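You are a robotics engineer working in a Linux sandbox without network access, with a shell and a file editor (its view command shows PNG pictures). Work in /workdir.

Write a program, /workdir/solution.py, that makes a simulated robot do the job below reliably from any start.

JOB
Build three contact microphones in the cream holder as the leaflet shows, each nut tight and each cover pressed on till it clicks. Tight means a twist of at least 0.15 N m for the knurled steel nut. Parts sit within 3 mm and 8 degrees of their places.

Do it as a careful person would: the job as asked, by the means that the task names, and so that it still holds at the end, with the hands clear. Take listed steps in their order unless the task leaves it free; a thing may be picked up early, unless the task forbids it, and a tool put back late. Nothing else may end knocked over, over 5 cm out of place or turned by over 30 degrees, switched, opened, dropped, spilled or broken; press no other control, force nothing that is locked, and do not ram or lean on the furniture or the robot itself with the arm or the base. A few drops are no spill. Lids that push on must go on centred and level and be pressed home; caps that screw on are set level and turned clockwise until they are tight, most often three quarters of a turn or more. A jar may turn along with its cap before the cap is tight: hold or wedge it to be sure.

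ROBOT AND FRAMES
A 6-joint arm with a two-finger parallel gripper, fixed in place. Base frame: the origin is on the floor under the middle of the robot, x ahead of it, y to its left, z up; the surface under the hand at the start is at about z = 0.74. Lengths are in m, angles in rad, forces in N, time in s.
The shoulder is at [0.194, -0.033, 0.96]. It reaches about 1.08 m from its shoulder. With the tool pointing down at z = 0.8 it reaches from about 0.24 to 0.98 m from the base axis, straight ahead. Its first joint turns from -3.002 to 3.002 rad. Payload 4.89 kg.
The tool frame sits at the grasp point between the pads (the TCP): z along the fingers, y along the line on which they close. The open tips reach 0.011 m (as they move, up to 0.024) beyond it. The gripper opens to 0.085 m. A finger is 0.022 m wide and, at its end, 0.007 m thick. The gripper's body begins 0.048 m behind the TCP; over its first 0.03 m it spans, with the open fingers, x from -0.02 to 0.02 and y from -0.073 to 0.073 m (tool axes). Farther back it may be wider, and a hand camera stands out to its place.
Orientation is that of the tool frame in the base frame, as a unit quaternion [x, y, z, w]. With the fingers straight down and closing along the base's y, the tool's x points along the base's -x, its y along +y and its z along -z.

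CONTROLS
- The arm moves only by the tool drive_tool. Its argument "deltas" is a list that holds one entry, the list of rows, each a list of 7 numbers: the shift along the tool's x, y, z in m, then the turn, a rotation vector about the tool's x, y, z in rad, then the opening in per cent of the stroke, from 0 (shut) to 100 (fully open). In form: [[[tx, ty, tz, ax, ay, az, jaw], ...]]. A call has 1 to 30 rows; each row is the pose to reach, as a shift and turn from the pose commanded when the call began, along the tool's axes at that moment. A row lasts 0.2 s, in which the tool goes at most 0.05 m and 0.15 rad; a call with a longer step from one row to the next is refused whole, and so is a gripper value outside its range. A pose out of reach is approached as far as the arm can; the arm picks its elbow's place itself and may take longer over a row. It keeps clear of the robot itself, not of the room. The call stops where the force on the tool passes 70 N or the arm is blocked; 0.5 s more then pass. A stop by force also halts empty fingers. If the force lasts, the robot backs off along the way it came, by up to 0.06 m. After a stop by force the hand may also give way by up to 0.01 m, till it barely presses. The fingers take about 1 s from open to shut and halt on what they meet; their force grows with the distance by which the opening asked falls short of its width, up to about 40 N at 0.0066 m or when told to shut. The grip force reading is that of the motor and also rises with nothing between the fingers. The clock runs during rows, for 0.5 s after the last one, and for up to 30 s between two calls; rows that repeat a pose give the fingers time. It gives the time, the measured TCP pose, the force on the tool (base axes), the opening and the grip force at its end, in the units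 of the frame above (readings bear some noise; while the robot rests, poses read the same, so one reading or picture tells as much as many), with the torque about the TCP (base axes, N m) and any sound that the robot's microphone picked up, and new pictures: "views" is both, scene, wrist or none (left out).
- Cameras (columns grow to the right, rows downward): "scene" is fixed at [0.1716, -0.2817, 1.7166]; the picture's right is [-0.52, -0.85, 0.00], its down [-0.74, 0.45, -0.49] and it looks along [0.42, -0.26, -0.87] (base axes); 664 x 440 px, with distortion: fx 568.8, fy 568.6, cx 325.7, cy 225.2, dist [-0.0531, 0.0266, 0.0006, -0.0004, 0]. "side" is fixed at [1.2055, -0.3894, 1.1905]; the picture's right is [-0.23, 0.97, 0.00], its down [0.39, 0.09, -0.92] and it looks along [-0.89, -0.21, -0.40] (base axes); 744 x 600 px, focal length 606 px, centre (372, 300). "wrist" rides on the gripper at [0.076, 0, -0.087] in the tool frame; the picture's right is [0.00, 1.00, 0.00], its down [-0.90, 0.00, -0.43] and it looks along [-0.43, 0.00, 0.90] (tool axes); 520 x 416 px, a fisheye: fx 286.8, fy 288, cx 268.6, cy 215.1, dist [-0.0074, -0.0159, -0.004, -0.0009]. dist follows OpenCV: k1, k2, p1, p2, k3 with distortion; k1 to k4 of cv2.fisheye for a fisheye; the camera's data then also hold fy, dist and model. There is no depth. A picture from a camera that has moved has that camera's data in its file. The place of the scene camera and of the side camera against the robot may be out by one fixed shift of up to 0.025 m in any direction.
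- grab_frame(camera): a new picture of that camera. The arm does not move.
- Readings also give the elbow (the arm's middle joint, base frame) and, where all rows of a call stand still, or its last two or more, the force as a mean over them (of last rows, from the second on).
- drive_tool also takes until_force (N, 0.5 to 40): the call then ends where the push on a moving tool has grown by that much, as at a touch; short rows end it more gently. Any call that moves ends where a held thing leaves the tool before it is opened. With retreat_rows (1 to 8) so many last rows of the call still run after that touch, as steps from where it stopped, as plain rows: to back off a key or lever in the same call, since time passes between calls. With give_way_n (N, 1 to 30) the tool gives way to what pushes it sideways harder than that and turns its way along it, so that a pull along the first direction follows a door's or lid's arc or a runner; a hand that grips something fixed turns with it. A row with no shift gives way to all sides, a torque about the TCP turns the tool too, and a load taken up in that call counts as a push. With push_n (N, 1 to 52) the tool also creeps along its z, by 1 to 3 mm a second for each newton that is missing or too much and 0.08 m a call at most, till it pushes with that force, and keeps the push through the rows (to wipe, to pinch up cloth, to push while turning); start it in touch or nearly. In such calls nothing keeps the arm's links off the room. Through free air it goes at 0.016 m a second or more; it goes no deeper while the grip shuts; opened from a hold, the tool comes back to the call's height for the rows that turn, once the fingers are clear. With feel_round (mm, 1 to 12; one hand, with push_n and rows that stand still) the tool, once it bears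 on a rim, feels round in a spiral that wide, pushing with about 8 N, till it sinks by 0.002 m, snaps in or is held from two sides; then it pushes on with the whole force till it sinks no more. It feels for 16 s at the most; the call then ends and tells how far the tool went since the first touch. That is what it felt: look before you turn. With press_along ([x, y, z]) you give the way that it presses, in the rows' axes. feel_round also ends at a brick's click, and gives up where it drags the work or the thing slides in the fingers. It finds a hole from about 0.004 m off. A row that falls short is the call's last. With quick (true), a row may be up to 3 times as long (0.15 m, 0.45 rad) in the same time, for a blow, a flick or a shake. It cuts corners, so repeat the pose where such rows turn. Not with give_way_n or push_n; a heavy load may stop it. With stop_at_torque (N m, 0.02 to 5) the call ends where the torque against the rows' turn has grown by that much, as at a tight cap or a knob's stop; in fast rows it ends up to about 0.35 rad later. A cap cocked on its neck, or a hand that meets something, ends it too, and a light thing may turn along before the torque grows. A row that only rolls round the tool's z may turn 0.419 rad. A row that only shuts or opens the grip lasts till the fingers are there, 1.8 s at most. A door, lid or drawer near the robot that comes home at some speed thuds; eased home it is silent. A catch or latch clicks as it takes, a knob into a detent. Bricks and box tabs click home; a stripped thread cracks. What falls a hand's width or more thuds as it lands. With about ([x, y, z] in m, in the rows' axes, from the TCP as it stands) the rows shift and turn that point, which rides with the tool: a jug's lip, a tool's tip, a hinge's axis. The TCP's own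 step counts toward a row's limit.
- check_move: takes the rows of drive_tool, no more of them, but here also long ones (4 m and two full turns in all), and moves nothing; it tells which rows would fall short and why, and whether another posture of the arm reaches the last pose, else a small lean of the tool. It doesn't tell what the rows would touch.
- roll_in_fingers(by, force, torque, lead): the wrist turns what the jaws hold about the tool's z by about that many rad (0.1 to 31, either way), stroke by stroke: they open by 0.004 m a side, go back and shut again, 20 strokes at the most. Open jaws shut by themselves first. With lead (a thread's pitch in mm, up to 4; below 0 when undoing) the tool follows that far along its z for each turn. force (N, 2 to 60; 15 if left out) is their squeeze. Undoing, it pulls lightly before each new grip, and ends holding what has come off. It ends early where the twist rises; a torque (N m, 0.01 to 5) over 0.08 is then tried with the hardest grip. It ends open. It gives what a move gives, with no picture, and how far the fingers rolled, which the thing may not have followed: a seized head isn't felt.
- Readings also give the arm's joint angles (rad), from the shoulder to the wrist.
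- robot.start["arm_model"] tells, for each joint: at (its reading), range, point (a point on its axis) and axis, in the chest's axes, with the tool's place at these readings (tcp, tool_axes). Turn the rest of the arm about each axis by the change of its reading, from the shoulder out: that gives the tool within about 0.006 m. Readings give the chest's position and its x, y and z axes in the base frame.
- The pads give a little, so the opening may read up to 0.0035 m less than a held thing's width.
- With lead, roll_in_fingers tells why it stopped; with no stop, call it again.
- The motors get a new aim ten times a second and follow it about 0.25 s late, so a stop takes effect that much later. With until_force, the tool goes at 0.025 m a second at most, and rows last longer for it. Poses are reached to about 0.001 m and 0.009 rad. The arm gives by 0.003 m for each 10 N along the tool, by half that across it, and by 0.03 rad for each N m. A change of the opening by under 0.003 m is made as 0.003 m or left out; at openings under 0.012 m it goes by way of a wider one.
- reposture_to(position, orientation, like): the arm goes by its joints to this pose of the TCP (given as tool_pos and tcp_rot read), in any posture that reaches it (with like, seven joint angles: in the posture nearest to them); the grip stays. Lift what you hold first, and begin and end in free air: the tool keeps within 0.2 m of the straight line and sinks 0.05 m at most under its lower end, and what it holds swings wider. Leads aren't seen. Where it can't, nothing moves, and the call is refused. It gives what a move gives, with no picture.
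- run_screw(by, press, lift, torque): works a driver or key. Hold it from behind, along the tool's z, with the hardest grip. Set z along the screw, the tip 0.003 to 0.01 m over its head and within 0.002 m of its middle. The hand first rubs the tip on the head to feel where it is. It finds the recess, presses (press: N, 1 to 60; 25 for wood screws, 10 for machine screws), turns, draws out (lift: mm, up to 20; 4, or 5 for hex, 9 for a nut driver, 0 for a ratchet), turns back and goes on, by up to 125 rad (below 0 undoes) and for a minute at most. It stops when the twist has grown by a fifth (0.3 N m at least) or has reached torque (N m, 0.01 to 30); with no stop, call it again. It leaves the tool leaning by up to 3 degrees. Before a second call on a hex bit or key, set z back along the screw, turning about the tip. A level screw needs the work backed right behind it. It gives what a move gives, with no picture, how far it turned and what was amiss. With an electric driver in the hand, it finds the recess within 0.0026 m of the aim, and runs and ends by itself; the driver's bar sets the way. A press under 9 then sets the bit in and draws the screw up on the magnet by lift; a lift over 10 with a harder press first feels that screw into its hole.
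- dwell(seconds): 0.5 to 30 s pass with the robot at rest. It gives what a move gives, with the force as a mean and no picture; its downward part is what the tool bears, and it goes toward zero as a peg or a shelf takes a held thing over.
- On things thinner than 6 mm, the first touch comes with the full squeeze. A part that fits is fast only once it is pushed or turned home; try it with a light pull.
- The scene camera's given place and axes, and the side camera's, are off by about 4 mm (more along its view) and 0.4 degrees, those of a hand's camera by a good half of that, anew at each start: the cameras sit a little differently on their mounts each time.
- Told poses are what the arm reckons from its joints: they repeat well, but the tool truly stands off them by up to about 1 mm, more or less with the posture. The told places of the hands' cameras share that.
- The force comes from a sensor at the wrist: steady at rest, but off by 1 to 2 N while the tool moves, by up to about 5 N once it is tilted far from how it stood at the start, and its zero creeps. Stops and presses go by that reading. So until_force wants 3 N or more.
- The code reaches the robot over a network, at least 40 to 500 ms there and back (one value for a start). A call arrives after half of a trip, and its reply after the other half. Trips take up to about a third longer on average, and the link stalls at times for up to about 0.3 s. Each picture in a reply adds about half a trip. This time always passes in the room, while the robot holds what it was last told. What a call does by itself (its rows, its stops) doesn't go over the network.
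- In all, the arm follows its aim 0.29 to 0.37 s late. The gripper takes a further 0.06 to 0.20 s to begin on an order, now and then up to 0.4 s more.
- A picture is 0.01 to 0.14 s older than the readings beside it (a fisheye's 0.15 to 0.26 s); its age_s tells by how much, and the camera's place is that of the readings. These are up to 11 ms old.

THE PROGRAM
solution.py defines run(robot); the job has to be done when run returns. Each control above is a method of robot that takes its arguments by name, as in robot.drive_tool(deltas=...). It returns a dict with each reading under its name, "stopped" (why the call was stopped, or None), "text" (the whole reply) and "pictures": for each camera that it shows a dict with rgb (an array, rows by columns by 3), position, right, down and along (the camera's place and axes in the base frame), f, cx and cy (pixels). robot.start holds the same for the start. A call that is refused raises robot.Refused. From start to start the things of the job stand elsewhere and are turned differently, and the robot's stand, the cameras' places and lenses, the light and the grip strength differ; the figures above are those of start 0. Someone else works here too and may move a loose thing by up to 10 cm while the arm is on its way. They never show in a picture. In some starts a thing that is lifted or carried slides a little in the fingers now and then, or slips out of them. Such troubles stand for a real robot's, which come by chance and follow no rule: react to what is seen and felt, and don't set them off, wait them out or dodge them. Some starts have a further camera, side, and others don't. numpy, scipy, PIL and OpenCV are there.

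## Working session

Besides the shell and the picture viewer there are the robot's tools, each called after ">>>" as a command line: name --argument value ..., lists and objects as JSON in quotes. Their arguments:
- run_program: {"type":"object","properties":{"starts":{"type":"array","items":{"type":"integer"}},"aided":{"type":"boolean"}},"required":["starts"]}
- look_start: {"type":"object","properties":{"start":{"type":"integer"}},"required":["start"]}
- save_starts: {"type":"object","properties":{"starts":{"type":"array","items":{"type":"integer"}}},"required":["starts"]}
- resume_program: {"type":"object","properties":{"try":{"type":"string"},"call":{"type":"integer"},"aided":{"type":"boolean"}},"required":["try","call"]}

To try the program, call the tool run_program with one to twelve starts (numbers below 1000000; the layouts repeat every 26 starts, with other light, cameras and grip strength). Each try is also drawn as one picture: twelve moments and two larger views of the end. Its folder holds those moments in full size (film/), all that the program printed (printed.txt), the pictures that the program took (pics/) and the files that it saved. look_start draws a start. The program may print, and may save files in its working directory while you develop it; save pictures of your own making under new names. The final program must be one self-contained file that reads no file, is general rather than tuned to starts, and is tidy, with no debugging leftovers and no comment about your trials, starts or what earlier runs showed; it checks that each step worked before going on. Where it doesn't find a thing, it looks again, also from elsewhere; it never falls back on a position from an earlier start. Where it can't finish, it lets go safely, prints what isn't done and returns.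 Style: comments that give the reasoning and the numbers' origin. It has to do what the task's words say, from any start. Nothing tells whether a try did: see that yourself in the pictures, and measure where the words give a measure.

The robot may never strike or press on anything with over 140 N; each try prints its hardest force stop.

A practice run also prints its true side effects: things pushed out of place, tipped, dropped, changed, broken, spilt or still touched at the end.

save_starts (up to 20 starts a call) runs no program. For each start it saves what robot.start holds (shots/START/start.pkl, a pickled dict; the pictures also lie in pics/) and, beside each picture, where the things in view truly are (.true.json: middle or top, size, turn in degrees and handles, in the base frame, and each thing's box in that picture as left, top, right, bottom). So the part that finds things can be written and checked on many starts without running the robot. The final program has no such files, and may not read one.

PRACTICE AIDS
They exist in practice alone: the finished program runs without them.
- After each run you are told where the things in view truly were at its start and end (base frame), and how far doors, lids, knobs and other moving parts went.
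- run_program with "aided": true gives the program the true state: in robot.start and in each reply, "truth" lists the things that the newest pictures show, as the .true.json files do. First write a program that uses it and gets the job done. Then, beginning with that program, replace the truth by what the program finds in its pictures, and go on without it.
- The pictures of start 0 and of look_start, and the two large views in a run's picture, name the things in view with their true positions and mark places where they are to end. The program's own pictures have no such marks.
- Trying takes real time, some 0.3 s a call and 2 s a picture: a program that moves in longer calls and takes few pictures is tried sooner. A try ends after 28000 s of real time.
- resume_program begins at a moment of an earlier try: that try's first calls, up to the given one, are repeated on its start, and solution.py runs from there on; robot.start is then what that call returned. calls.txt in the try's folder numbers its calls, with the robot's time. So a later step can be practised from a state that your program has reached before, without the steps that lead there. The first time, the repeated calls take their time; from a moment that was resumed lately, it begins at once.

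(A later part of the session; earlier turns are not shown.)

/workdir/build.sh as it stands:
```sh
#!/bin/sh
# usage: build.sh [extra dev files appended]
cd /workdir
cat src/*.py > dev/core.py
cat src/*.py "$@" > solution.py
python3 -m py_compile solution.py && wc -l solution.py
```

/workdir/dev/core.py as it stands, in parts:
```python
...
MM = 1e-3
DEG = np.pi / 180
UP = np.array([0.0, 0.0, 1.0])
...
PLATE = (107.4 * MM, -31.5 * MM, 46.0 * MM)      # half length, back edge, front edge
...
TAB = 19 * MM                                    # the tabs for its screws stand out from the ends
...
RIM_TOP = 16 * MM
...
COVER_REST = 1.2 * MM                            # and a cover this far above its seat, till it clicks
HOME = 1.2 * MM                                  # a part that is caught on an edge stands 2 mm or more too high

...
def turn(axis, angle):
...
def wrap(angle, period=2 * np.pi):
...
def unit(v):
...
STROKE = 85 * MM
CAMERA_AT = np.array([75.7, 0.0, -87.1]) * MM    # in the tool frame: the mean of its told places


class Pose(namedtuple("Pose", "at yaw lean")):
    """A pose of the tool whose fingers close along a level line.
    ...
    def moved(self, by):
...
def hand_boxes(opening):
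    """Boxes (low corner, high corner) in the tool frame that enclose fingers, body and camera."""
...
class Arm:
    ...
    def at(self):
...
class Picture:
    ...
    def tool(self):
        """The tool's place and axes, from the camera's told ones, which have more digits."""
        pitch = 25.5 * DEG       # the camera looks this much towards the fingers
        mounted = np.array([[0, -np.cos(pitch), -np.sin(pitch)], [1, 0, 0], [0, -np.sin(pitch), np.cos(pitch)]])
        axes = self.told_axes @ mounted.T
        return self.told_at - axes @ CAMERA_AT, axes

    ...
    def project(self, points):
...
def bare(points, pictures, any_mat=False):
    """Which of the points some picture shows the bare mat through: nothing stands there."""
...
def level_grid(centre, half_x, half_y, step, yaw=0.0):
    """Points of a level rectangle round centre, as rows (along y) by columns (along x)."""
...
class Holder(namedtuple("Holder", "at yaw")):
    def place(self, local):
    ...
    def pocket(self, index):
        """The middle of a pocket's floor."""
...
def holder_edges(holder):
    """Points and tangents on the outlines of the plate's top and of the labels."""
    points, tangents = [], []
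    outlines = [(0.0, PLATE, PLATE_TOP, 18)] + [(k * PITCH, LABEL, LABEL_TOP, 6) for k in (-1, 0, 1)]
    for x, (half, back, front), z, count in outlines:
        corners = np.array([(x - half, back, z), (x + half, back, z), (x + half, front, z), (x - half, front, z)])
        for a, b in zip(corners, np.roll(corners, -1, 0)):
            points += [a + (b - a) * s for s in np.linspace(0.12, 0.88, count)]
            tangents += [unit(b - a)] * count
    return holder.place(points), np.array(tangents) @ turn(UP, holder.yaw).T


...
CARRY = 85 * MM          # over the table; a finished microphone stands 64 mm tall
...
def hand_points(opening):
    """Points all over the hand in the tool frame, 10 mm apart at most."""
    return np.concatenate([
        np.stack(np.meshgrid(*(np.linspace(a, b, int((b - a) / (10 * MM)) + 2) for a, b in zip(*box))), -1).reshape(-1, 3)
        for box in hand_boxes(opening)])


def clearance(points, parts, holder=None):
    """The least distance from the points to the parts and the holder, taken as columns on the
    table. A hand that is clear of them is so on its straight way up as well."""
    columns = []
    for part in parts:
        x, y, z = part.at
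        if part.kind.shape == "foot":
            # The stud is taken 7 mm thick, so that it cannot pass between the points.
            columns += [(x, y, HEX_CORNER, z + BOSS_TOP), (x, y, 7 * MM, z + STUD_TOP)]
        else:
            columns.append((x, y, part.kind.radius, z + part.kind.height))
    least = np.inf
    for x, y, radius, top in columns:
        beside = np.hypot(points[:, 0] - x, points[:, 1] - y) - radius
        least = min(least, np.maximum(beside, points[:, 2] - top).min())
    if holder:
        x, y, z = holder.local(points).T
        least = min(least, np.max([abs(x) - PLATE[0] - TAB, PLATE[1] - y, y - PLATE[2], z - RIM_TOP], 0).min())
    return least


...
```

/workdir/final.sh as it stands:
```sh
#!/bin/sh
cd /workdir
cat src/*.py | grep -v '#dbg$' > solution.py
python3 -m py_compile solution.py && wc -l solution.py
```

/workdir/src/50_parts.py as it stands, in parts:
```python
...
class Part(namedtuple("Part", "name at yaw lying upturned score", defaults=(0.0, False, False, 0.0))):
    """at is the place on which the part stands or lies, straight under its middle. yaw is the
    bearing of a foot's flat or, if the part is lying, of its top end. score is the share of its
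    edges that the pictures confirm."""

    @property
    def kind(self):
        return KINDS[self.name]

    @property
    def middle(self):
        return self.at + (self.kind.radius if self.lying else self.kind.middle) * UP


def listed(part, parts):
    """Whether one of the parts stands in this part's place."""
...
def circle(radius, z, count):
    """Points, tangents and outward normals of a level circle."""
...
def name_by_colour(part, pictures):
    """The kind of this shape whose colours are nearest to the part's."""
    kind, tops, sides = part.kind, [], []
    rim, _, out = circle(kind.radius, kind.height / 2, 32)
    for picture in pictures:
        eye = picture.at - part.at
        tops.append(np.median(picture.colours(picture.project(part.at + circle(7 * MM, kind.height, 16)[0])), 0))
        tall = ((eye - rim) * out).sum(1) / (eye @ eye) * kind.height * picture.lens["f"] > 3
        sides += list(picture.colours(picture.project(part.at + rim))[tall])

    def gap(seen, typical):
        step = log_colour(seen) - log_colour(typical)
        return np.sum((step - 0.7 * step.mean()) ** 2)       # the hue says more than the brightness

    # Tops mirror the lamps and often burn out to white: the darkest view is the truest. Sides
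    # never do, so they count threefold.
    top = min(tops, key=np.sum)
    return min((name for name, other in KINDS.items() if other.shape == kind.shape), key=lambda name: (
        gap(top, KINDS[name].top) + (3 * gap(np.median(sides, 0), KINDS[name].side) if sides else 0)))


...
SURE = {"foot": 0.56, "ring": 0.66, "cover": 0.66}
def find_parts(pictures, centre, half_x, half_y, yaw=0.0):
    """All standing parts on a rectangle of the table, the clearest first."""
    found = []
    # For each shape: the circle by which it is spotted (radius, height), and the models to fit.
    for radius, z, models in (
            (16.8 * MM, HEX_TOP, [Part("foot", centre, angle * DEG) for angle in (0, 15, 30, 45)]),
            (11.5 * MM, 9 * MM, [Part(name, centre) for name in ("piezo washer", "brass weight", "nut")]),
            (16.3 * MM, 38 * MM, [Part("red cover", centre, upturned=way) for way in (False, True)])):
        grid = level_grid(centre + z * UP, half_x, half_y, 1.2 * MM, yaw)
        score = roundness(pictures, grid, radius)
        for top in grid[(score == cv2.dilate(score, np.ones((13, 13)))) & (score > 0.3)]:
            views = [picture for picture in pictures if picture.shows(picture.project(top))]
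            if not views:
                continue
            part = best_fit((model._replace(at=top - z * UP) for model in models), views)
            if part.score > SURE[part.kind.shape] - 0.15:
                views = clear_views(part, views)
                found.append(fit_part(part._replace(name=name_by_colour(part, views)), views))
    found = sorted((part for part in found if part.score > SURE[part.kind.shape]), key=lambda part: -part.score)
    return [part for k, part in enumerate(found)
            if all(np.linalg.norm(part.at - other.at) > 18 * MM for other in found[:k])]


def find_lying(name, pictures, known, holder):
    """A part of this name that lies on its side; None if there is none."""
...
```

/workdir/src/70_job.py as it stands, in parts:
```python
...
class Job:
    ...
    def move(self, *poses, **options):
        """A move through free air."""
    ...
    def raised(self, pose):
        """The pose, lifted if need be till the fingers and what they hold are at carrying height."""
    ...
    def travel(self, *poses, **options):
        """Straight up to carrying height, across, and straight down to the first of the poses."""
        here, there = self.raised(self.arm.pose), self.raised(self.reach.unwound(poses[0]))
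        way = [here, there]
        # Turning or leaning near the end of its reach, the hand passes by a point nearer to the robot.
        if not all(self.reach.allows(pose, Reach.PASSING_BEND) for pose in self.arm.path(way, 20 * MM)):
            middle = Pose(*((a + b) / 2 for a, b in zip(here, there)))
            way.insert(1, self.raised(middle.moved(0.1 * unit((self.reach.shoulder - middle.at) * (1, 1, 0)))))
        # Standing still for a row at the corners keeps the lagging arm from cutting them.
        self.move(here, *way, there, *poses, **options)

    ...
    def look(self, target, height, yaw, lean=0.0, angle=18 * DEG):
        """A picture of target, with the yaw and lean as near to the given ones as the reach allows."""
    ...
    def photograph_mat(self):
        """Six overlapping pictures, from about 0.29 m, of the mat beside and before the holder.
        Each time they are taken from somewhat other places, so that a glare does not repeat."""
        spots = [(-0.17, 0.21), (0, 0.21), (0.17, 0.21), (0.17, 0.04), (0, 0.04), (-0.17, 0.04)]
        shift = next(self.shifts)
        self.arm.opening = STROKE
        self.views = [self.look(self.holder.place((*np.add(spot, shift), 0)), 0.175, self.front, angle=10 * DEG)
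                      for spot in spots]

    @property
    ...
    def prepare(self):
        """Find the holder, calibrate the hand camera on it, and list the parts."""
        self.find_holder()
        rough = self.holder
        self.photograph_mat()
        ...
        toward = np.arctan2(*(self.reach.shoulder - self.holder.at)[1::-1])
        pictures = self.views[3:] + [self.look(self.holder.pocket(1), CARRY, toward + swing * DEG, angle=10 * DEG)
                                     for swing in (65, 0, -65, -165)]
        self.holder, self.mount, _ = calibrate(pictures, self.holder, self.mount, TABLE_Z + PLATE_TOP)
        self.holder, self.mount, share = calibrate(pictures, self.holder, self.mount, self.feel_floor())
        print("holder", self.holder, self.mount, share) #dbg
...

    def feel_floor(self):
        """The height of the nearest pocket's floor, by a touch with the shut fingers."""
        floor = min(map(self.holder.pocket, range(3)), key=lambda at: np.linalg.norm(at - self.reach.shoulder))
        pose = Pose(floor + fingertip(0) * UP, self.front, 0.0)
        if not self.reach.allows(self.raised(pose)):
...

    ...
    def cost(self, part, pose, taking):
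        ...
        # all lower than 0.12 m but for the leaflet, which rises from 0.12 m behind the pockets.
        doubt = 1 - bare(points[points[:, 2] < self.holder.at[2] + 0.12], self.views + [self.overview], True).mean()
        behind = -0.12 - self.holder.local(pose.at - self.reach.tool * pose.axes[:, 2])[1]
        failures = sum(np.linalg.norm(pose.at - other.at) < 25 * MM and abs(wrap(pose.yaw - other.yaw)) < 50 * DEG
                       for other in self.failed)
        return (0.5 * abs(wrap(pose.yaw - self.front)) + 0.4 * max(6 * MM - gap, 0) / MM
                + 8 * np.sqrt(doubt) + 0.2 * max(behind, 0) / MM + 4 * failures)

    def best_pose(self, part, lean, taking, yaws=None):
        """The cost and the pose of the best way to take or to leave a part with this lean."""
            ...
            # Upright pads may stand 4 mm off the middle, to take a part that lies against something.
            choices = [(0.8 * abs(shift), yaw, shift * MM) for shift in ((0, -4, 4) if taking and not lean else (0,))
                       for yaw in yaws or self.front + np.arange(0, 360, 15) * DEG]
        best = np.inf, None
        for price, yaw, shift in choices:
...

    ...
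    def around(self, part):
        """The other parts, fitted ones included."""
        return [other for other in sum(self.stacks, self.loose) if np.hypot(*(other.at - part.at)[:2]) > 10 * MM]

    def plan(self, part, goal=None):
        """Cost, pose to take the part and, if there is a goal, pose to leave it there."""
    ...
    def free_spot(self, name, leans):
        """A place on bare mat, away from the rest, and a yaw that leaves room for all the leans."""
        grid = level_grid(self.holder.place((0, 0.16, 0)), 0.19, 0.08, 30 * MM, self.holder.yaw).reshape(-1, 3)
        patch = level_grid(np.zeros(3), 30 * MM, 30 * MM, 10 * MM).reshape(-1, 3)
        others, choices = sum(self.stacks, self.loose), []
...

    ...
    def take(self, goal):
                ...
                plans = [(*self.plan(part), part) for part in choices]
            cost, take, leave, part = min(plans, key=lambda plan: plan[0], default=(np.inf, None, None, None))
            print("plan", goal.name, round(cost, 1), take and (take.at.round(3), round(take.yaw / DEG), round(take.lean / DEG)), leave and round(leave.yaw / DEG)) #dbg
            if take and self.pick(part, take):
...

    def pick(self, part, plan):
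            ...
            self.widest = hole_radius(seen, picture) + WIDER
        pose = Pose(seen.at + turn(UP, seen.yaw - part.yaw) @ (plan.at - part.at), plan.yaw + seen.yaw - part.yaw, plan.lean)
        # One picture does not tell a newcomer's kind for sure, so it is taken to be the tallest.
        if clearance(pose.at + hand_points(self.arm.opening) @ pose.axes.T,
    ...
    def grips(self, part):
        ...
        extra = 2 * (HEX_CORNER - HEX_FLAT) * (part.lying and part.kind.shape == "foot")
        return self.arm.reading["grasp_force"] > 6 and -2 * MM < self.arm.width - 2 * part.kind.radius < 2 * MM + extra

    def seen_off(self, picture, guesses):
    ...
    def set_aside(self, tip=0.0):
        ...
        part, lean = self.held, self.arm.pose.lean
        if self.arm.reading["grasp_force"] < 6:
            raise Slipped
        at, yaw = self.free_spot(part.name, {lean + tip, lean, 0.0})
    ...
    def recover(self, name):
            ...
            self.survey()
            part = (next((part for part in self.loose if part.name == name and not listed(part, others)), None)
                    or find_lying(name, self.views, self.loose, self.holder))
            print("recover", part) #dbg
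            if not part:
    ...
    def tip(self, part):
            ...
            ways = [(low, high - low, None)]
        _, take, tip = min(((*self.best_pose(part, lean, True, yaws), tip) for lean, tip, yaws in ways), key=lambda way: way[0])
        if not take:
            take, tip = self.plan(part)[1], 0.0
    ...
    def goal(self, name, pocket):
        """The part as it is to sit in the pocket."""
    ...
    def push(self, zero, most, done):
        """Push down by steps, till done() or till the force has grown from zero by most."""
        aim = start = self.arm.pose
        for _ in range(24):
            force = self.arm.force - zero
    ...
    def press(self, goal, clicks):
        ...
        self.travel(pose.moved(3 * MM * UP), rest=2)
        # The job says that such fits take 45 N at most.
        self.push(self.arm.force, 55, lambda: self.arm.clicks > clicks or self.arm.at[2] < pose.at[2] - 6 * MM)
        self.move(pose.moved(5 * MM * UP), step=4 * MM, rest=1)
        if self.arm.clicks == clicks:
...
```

```bash
cd /workdir && python3 - <<'E'
def sub(p,*pairs):
    s=open(p).read()
    for a,b in pairs:
        assert s.count(a)==1,(p,a,s.count(a))
        s=s.replace(a,b)
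    open(p,'w').write(s)
sub('src/10_head.py',
 ("# a part that is caught on an edge stands 2 mm or more too high","# a part that is caught on an edge is 2 mm or more too high"))
sub('src/30_picture.py',
 ("""        pitch = 25.5 * DEG       # the camera looks this much towards the fingers
        mounted = np.array([[0, -np.cos(pitch), -np.sin(pitch)], [1, 0, 0], [0, -np.sin(pitch), np.cos(pitch)]])
        axes = self.told_axes @ mounted.T
""","""        axes = self.told_axes @ CAMERA_AXES.T
"""))
sub('src/20_arm.py',
 ("""CAMERA_AT = np.array([75.7, 0.0, -87.1]) * MM    # in the tool frame: the mean of its told places
""","""# The hand camera in the tool frame, as the robot tells it: it looks 25.5 degrees towards the fingers.
CAMERA_AT = np.array([75.7, 0.0, -87.1]) * MM
CAMERA_AXES = turn((0, 1, 0), -25.5 * DEG) @ turn(UP, 90 * DEG)
"""))
sub('src/40_holder.py',
 ("""        corners = np.array([(x - half, back, z), (x + half, back, z), (x + half, front, z), (x - half, front, z)])
""","""        corners = np.array([(-half, back, z), (half, back, z), (half, front, z), (-half, front, z)]) + (x, 0, 0)
""".replace("corners = np.array([(-half, back, z), (half, back, z), (half, front, z), (-half, front, z)]) + (x, 0, 0)",
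"corners = np.add([(-half, back, 0), (half, back, 0), (half, front, 0), (-half, front, 0)], (x, 0, z))")))
sub('src/50_parts.py',
 ("""    rim, _, out = circle(kind.radius, kind.height / 2, 32)
""","""    face = circle(7 * MM, kind.height, 16)[0]        # between a ring's hole and its rim
    rim, _, out = circle(kind.radius, kind.height / 2, 32)
"""),
 ("picture.project(part.at + circle(7 * MM, kind.height, 16)[0])), 0))","picture.project(part.at + face)), 0))"),
 ("""    found = sorted((part for part in found if part.score > SURE[part.kind.shape]), key=lambda part: -part.score)
""","""    found = [part for part in found if part.score > SURE[part.kind.shape]]
    found.sort(key=lambda part: -part.score)
"""),
 ("""    found = []
    for _, middle, bearing in sorted(zip(score[peaks], grid[peaks], heading[peaks]), key=lambda peak: -peak[0])[:20]:
""","""    best, found = np.argsort(-score[peaks])[:20], []
    for middle, bearing in zip(grid[peaks][best], heading[peaks][best]):
"""))
sub('src/60_plan.py',
 ("""    return np.concatenate([
        np.stack(np.meshgrid(*(np.linspace(a, b, int((b - a) / (10 * MM)) + 2) for a, b in zip(*box))), -1).reshape(-1, 3)
        for box in hand_boxes(opening)])
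""","""    points = []
    for box in hand_boxes(opening):
        lines = [np.linspace(low, high, int((high - low) / (10 * MM)) + 2) for low, high in zip(*box)]
        points.append(np.stack(np.meshgrid(*lines), -1).reshape(-1, 3))
    return np.concatenate(points)
"""),
 ("""        least = min(least, np.max([abs(x) - PLATE[0] - TAB, PLATE[1] - y, y - PLATE[2], z - RIM_TOP], 0).min())
""","""        outside = np.max([abs(x) - PLATE[0] - TAB, PLATE[1] - y, y - PLATE[2], z - RIM_TOP], 0)
        least = min(least, outside.min())
"""))
sub('src/70_job.py',
 ("""            way.insert(1, self.raised(middle.moved(0.1 * unit((self.reach.shoulder - middle.at) * (1, 1, 0)))))
""","""            inward = unit((self.reach.shoulder - middle.at) * (1, 1, 0))
            way.insert(1, self.raised(middle.moved(0.1 * inward)))
"""),
 ("""        shift = next(self.shifts)
        self.arm.opening = STROKE
        self.views = [self.look(self.holder.place((*np.add(spot, shift), 0)), 0.175, self.front, angle=10 * DEG)
                      for spot in spots]
""","""        self.arm.opening = STROKE
        self.views = [self.look(self.holder.place((x, y, 0)), 0.175, self.front, angle=10 * DEG)
                      for x, y in np.add(spots, next(self.shifts))]
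"""),
 ("""        pictures = self.views[3:] + [self.look(self.holder.pocket(1), CARRY, toward + swing * DEG, angle=10 * DEG)
                                     for swing in (65, 0, -65, -165)]
""","""        pictures = self.views[3:]
        for swing in (65, 0, -65, -165):
            pictures.append(self.look(self.holder.pocket(1), CARRY, toward + swing * DEG, angle=10 * DEG))
"""),
 ("""        floor = min(map(self.holder.pocket, range(3)), key=lambda at: np.linalg.norm(at - self.reach.shoulder))
""","""        floors = map(self.holder.pocket, range(3))
        floor = min(floors, key=lambda at: np.linalg.norm(at - self.reach.shoulder))
"""),
 ("""        doubt = 1 - bare(points[points[:, 2] < self.holder.at[2] + 0.12], self.views + [self.overview], True).mean()
""","""        low = points[points[:, 2] < self.holder.at[2] + 0.12]
        doubt = 1 - bare(low, self.views + [self.overview], any_mat=True).mean()
"""),
 ("""        failures = sum(np.linalg.norm(pose.at - other.at) < 25 * MM and abs(wrap(pose.yaw - other.yaw)) < 50 * DEG
                       for other in self.failed)
""","""        failures = sum(abs(wrap(pose.yaw - other.yaw)) < 50 * DEG
                       for other in self.failed if np.linalg.norm(pose.at - other.at) < 25 * MM)
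"""),
 ("""            choices = [(0.8 * abs(shift), yaw, shift * MM) for shift in ((0, -4, 4) if taking and not lean else (0,))
                       for yaw in yaws or self.front + np.arange(0, 360, 15) * DEG]
""","""            shifts = (0, -4, 4) if taking and not lean else (0,)
            choices = [(0.8 * abs(shift), yaw, shift * MM)
                       for shift in shifts for yaw in yaws or self.front + np.arange(0, 360, 15) * DEG]
"""),
 ("""        return [other for other in sum(self.stacks, self.loose) if np.hypot(*(other.at - part.at)[:2]) > 10 * MM]
""","""        parts = sum(self.stacks, self.loose)
        return [other for other in parts if np.hypot(*(other.at - part.at)[:2]) > 10 * MM]
"""),
 ("""        grid = level_grid(self.holder.place((0, 0.16, 0)), 0.19, 0.08, 30 * MM, self.holder.yaw).reshape(-1, 3)
""","""        before_holder = self.holder.place((0, 0.16, 0))
        grid = level_grid(before_holder, 0.19, 0.08, 30 * MM, self.holder.yaw).reshape(-1, 3)
"""),
 ("""        pose = Pose(seen.at + turn(UP, seen.yaw - part.yaw) @ (plan.at - part.at), plan.yaw + seen.yaw - part.yaw, plan.lean)
""","""        spin = seen.yaw - part.yaw
        pose = Pose(seen.at + turn(UP, spin) @ (plan.at - part.at), plan.yaw + spin, plan.lean)
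"""),
 ("""        return self.arm.reading["grasp_force"] > 6 and -2 * MM < self.arm.width - 2 * part.kind.radius < 2 * MM + extra
""","""        return self.arm.presses and -2 * MM < self.arm.width - 2 * part.kind.radius < 2 * MM + extra
"""),
 ("""        if self.arm.reading["grasp_force"] < 6:
""","""        if not self.arm.presses:
"""),
 ("""            part = (next((part for part in self.loose if part.name == name and not listed(part, others)), None)
                    or find_lying(name, self.views, self.loose, self.holder))
""","""            new = [part for part in self.loose if part.name == name and not listed(part, others)]
            part = new[0] if new else find_lying(name, self.views, self.loose, self.holder)
"""),
 ("""        _, take, tip = min(((*self.best_pose(part, lean, True, yaws), tip) for lean, tip, yaws in ways), key=lambda way: way[0])
""","""        plans = [(*self.best_pose(part, lean, True, yaws), tip) for lean, tip, yaws in ways]
        _, take, tip = min(plans, key=lambda plan: plan[0])
"""),
 ("""        # The job says that such fits take 45 N at most.
        self.push(self.arm.force, 55, lambda: self.arm.clicks > clicks or self.arm.at[2] < pose.at[2] - 6 * MM)
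""","""        # The job says that such fits take 45 N at most. 6 mm down, the fingers have missed the cover.
        lowest = pose.at[2] - 6 * MM
        self.push(self.arm.force, 55, lambda: self.arm.clicks > clicks or self.arm.at[2] < lowest)
"""),
 ("""            cost, take, leave, part = min(plans, key=lambda plan: plan[0], default=(np.inf, None, None, None))
            print("plan", goal.name, round(cost, 1), ""","""            _, take, leave, part = min(plans, key=lambda plan: plan[0], default=(np.inf, None, None, None))
            print("plan", goal.name, round(_, 1), """),
 ("""        aim = start = self.arm.pose
""","""        aim = start = self.arm.pose
"""))
sub('src/20_arm.py',
 ("""    @property
    def pose(self):
        \"\"\"The commanded pose.\"\"\"
""","""    @property
    def presses(self):
        \"\"\"Whether the fingers bear on something: a grip reads 16 N or more, open fingers next to nothing.\"\"\"
        return self.reading["grasp_force"] > 6

    @property
    def pose(self):
        \"\"\"The commanded pose.\"\"\"
"""))
E
./final.sh; awk 'length>110 {print FILENAME": "FNR": "length": "$0}' solution.py; cat > /tmp/t.py <<'E'
from core import *
p=25.5*DEG
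print(abs(CAMERA_AXES-np.array([[0, -np.cos(p), -np.sin(p)], [1, 0, 0], [0, -np.sin(p), np.cos(p)]])).max())
E
./py /tmp/t.py; sed -n 835,1130p solution.py
```

```text
1479 solution.py
2.220446049250313e-16
    least = np.inf
    for x, y, radius, top in columns:
        beside = np.hypot(points[:, 0] - x, points[:, 1] - y) - radius
        least = min(least, np.maximum(beside, points[:, 2] - top).min())
    if holder:
        x, y, z = holder.local(points).T
        outside = np.max([abs(x) - PLATE[0] - TAB, PLATE[1] - y, y - PLATE[2], z - RIM_TOP], 0)
        least = min(least, outside.min())
    return least


# ------------------------------------------------------------------------------------ the job

class Job:
    """What is known of the bench, and the steps that are worked on it."""

    def __init__(self, robot):
        self.robot = robot
        self.arm = Arm(robot)
        self.reach = self.arm.reach
        self.holder = None
        self.mount = np.zeros(6)
        self.overview = None          # the fixed camera's picture
        self.views = []               # the hand camera's pictures of the whole mat
        self.shifts = cycle([(0, 0), (0.03, 0.03), (-0.04, 0.01), (0.04, -0.01), (-0.02, 0.04)])
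        self.loose = []               # the parts that lie on the mat
        self.stacks = [[], [], []]    # those that are fitted, for each pocket
        self.failed = []              # the poses in which a grip has failed
        self.held = None              # the part in the hand, as it was before it was taken
        self.grasp = np.zeros(3)      # where its middle is in the tool frame
        self.widest = np.inf          # a hole wider than this shows that that part is upside down

    # ---- moving and looking

    @property
    def front(self):
        """The bearing of the holder's open side, away from the leaflet."""
        return self.holder.yaw + 90 * DEG

    def move(self, *poses, **options):
        """A move through free air."""
        stopped = self.arm.move(*poses, **options)
        if stopped and "left the tool" in stopped:
            raise Slipped
        if stopped:
            raise Trouble(f"the arm was stopped on its way ({stopped})")
        self.arm.check_aim()

    def raised(self, pose):
        """The pose, lifted if need be till the fingers and what they hold are at carrying height."""
        low = pose.at[2] - fingertip(0) * np.cos(pose.lean) - PAD * abs(np.sin(pose.lean))
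        if self.held:
            low = min(low, (pose.at + pose.axes @ self.grasp)[2] - self.held.kind.middle)
        return pose.moved(max(self.holder.at[2] + CARRY - low, 0) * UP)

    def travel(self, *poses, **options):
        """Straight up to carrying height, across, and straight down to the first of the poses."""
        here, there = self.raised(self.arm.pose), self.raised(self.reach.unwound(poses[0]))
        way = [here, there]
        # Turning or leaning near the end of its reach, the hand passes by a point nearer to the robot.
        if not all(self.reach.allows(pose, Reach.PASSING_BEND) for pose in self.arm.path(way, 20 * MM)):
            middle = Pose(*((a + b) / 2 for a, b in zip(here, there)))
            inward = unit((self.reach.shoulder - middle.at) * (1, 1, 0))
            way.insert(1, self.raised(middle.moved(0.1 * inward)))
        # Standing still for a row at the corners keeps the lagging arm from cutting them.
        self.move(here, *way, there, *poses, **options)

    def picture(self):
        """The hand camera's picture from the last call."""
        picture = Picture(self.arm.reading["pictures"]["wrist"], self.mount, self.arm.width)
        self.arm.agree_with(picture.tool[0])
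        return picture

    def picture_from(self, pose):
        # Two rows of rest let the arm come to a stand before the picture is taken.
        self.travel(pose, rest=2, views="wrist")
        return self.picture()

    def look(self, target, height, yaw, lean=0.0, angle=18 * DEG):
        """A picture of target, with the yaw and lean as near to the given ones as the reach allows."""
        choices = [(yaw + swing, tip) for swing in np.arange(-180, 180, 15) * DEG
                   for tip in np.append(np.arange(-45, 26, 3) * DEG, lean)]
        for swing, tip in sorted(choices, key=lambda c: abs(c[0] - yaw) + abs(c[1] - lean)):
            pose = self.raised(view_pose(target, height, swing, tip, angle))
            if self.reach.allows(pose):
                return self.picture_from(pose)
        raise Trouble("a place on the bench is out of reach")

    # ---- getting to know the bench

    def find_holder(self):
        """Spot the holder with the fixed cameras; if the arm hides it, turn the arm aside."""
        table = self.reach.shoulder * (1, 1, 0) + TABLE_Z * UP
        pictures = dict(self.robot.start["pictures"])
        start = self.arm.pose
        for swing in (0, 35, -35, 70, -70):
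            if swing:
                at = self.reach.shoulder + turn(UP, swing * DEG) @ (start.at - self.reach.shoulder)
                self.move(Pose(at, start.yaw + swing * DEG, start.lean), rest=2, views="both")
                pictures = self.arm.reading["pictures"]
            for name in ("scene", "side", "wrist"):
                if name in pictures:
                    picture = Picture(pictures[name])
                    score, holder = spot_holder(picture, table, 1.15)
                    if score > HOLDER_SURE:
                        self.holder, self.overview = holder, picture
                        return
        raise Trouble("the holder was not found")

    def photograph_mat(self):
        """Six overlapping pictures, from about 0.29 m, of the mat beside and before the holder.
        Each time they are taken from somewhat other places, so that a glare does not repeat."""
        spots = [(-0.17, 0.21), (0, 0.21), (0.17, 0.21), (0.17, 0.04), (0, 0.04), (-0.17, 0.04)]
        self.arm.opening = STROKE
        self.views = [self.look(self.holder.place((x, y, 0)), 0.175, self.front, angle=10 * DEG)
                      for x, y in np.add(spots, next(self.shifts))]

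    @property
    def bench(self):
        """The rectangle in which parts are looked for: middle, half sizes and turn. They are laid
        out within 0.24 m of the holder and may be moved by 0.1 m; beyond that is the next bench."""
        return self.holder.place((0, 0.11, 0)), 0.36, 0.28, self.holder.yaw

    def list_parts(self):
        self.loose = [part for part in find_parts(self.views, *self.bench) if not self.holder.covers(part.at)]

    def survey(self):
        self.photograph_mat()
        self.list_parts()

    def prepare(self):
        """Find the holder, calibrate the hand camera on it, and list the parts."""
        self.find_holder()
        rough = self.holder
        self.photograph_mat()
        score, self.holder = spot_holder(self.views[4], rough.at, 0.2)
        if score < HOLDER_SURE:
            raise Trouble("the hand camera does not see the holder")
        # Views from all round tell the camera's shift on the hand from the holder's place.
        toward = np.arctan2(*(self.reach.shoulder - self.holder.at)[1::-1])
        pictures = self.views[3:]
        for swing in (65, 0, -65, -165):
            pictures.append(self.look(self.holder.pocket(1), CARRY, toward + swing * DEG, angle=10 * DEG))
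        self.holder, self.mount, _ = calibrate(pictures, self.holder, self.mount, TABLE_Z + PLATE_TOP)
        self.holder, self.mount, share = calibrate(pictures, self.holder, self.mount, self.feel_floor())
        if share < 0.5:
            raise Trouble("the holder's edges do not fit its model")
        for picture in self.views:
            picture.remount(self.mount)
        self.overview.at = self.overview.at + self.holder.at - rough.at
        self.list_parts()

    def feel_floor(self):
        """The height of the nearest pocket's floor, by a touch with the shut fingers."""
        floors = map(self.holder.pocket, range(3))
        floor = min(floors, key=lambda at: np.linalg.norm(at - self.reach.shoulder))
        pose = Pose(floor + fingertip(0) * UP, self.front, 0.0)
        if not self.reach.allows(self.raised(pose)):
            return floor[2]
        self.arm.opening = 0
        self.travel(pose.moved(12 * MM * UP), rest=1)
        touched = self.arm.move(pose.moved(-10 * MM * UP), step=1.2 * MM, until_force=4)
        height = self.arm.at[2] - fingertip(0)
        self.move(self.raised(self.arm.pose))
        if not touched or abs(height - floor[2]) > 5 * MM:
            raise Trouble("the pocket's floor is not where the pictures show it")
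        return height

    # ---- choosing how to hold

    def cost(self, part, pose, taking):
        """What speaks against taking or leaving a part in this pose, with 1 for as much as 5
        degrees of lean do; inf if the pose is out of reach or the hand would collide."""
        in_pocket = self.holder.covers(part.at)
        needed = [pose, self.raised(pose).moved(part.kind.hold * UP)]
        if in_pocket and not taking:
            needed.append(self.pocket_view(part.at, pose.yaw, pose.lean))
        if not all(map(self.reach.allows, needed)):
            return np.inf
        points = pose.at + hand_points(2 * part.kind.radius + PLAY) @ pose.axes.T
        gap = clearance(points, self.around(part), None if in_pocket else self.holder)
        if gap < 1.5 * MM:
            return np.inf
        # Things that are not modelled can only stand where no picture shows the mat. They are
        # all lower than 0.12 m but for the leaflet, which rises from 0.12 m behind the pockets.
        low = points[points[:, 2] < self.holder.at[2] + 0.12]
        doubt = 1 - bare(low, self.views + [self.overview], any_mat=True).mean()
        behind = -0.12 - self.holder.local(pose.at - self.reach.tool * pose.axes[:, 2])[1]
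        failures = sum(abs(wrap(pose.yaw - other.yaw)) < 50 * DEG
                       for other in self.failed if np.linalg.norm(pose.at - other.at) < 25 * MM)
        return (0.5 * abs(wrap(pose.yaw - self.front)) + 0.4 * max(6 * MM - gap, 0) / MM
                + 8 * np.sqrt(doubt) + 0.2 * max(behind, 0) / MM + 4 * failures)

    def best_pose(self, part, lean, taking, yaws=None):
        """The cost and the pose of the best way to take or to leave a part with this lean."""
        if part.kind.shape == "foot" and not part.lying:
            # A foot is held by two flats. If need be, the closing fingers turn it by 10 degrees.
            choices = [(0.3 * abs(skew), part.yaw + (angle + skew) * DEG, 0.0)
                       for skew in ((0, -10, 10) if taking else (0,)) for angle in range(30, 360, 60)]
        else:
            # Upright pads may stand 4 mm off the middle, to take a part that lies against something.
            shifts = (0, -4, 4) if taking and not lean else (0,)
            choices = [(0.8 * abs(shift), yaw, shift * MM)
                       for shift in shifts for yaw in yaws or self.front + np.arange(0, 360, 15) * DEG]
        best = np.inf, None
        for price, yaw, shift in choices:
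            if price < best[0]:
                pose = grasp_pose(part, yaw, lean).moved(turn(UP, yaw) @ (shift, 0, 0))
                best = min(best, (price + self.cost(part, pose, taking), pose), key=lambda choice: choice[0])
        return best

    def pocket_view(self, at, yaw, lean):
        """The pose that shows a pocket's stack beside what the hand holds."""
        return view_pose(at * (1, 1, 0) + (self.holder.at[2] + PLATE_TOP + BOSS_TOP) * UP, 65 * MM, yaw, lean)

    def around(self, part):
        """The other parts, fitted ones included."""
        parts = sum(self.stacks, self.loose)
        return [other for other in parts if np.hypot(*(other.at - part.at)[:2]) > 10 * MM]

    def plan(self, part, goal=None):
        """Cost, pose to take the part and, if there is a goal, pose to leave it there."""
        best = np.inf, None, None
        yaws = (part.yaw, part.yaw + np.pi) if part.lying else None
        for lean in sorted(np.linspace(*LEANS, 18).round(9), key=abs):
            price = abs(lean) / (5 * DEG)
            if price > best[0] or (goal and abs(lean) > FIT_LEAN + DEG):
                break
            taking, take = self.best_pose(part, lean, True, yaws)
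            leaving, leave = self.best_pose(goal, lean, False) if goal and take else (0, None)
            if price + taking + leaving < best[0]:
                best = price + taking + leaving, take, leave
        return best

    def free_spot(self, name, leans):
        """A place on bare mat, away from the rest, and a yaw that leaves room for all the leans."""
        before_holder = self.holder.place((0, 0.16, 0))
        grid = level_grid(before_holder, 0.19, 0.08, 30 * MM, self.holder.yaw).reshape(-1, 3)
        patch = level_grid(np.zeros(3), 30 * MM, 30 * MM, 10 * MM).reshape(-1, 3)
        others, choices = sum(self.stacks, self.loose), []
        room = [clearance(at[None], others, self.holder) for at in grid]
        for k in np.argsort(room)[::-1]:
            at = grid[k]
            if len(choices) < 100 and room[k] > 25 * MM and bare(at + patch, self.views).mean() > 0.95:
                spot = Part(name, at)
                for yaw in self.front + np.arange(0, 360, 30) * DEG:
                    cost = sum(self.cost(spot, grasp_pose(spot, yaw, lean), False) for lean in leans)
                    choices += [(cost, at, yaw)] * int(cost < np.inf)
        if not choices:
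            raise Trouble(f"there is no room to set the {name} down")
        return min(choices, key=lambda choice: choice[0])[1:]

    # ---- taking a part and laying it down

    def spare(self, name):
        """The loose parts of this name. Of more than are needed, the nearest are this bench's."""
        needed = sum(STEPS, ()).count(name) - [part.name for part in sum(self.stacks, [])].count(name)
        return sorted((part for part in self.loose if part.name == name),
                      key=lambda part: np.linalg.norm(part.at - self.holder.at))[:needed]

    def take(self, goal):
        """Take a part for goal. Returns the pose in which it can be left there, or None if it
        could only be reached with a steep lean and has to be taken afresh."""
        for _ in range(5):
            choices = self.spare(goal.name)
            plans = [(*self.plan(part, goal), part) for part in choices]
            if not any(take for _, take, _, _ in plans):
                plans = [(*self.plan(part), part) for part in choices]
            _, take, leave, part = min(plans, key=lambda plan: plan[0], default=(np.inf, None, None, None))
            if take and self.pick(part, take):
                return leave
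            if choices:
                self.survey()
            else:
                self.widest = np.inf
                self.recover(goal.name)
        raise Trouble(f"no {goal.name} could be found and taken")

    def pick(self, part, plan):
        """Look at the part again and grip it. False if the bench has changed or the grip failed."""
        kind = part.kind
        self.failed.append(plan)        # till the grip has proved good
        self.arm.opening = 2 * kind.radius + PLAY
        picture = self.look(part.at, CARRY, plan.yaw, plan.lean)
        seen = fit_part(part, [picture])
        strangers = [other for other in find_parts([picture], part.at, 0.07, 0.07) if other.score > 0.7
                     and not self.holder.covers(other.at) and not listed(other, self.loose + [part])]
        if seen.score < (0.35 if part.lying else 0.5):
            return False
        if kind.shape == "ring" and not part.lying:
            self.widest = hole_radius(seen, picture) + WIDER
        spin = seen.yaw - part.yaw
        pose = Pose(seen.at + turn(UP, spin) @ (plan.at - part.at), plan.yaw + spin, plan.lean)
        # One picture does not tell a newcomer's kind for sure, so it is taken to be the tallest.
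        if clearance(pose.at + hand_points(self.arm.opening) @ pose.axes.T,
                     [other._replace(name="foot") for other in strangers]) < 3 * MM:
```

```bash
cd /workdir && python3 - <<'E'
def sub(p,*pairs):
    s=open(p).read()
    for a,b in pairs:
        assert s.count(a)==1,(p,a,s.count(a))
        s=s.replace(a,b)
    open(p,'w').write(s)
sub('src/70_job.py',
 ("""    def picture(self):
""","""    def rise(self, opening):
        \"\"\"Up to carrying height, where the fingers can be set without sweeping anything aside.\"\"\"
        self.move(self.raised(self.arm.pose))
        self.arm.opening = opening

    def picture(self):
"""),
 ("""        self.arm.opening = STROKE
        self.views = [""","""        self.rise(STROKE)
        self.views = ["""),
 ("""        self.move(self.raised(self.arm.pose))
        self.arm.opening = 0
        self.move(self.arm.pose, rest=4)
""","""        self.rise(0)
        self.move(self.arm.pose, rest=4)
"""),
 ("""        self.move(self.raised(self.arm.pose))
        self.arm.opening = STROKE
        self.look(""","""        self.rise(STROKE)
        self.look("""))
E
./build.sh dev/harness.py
```

```text
1533 solution.py
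```

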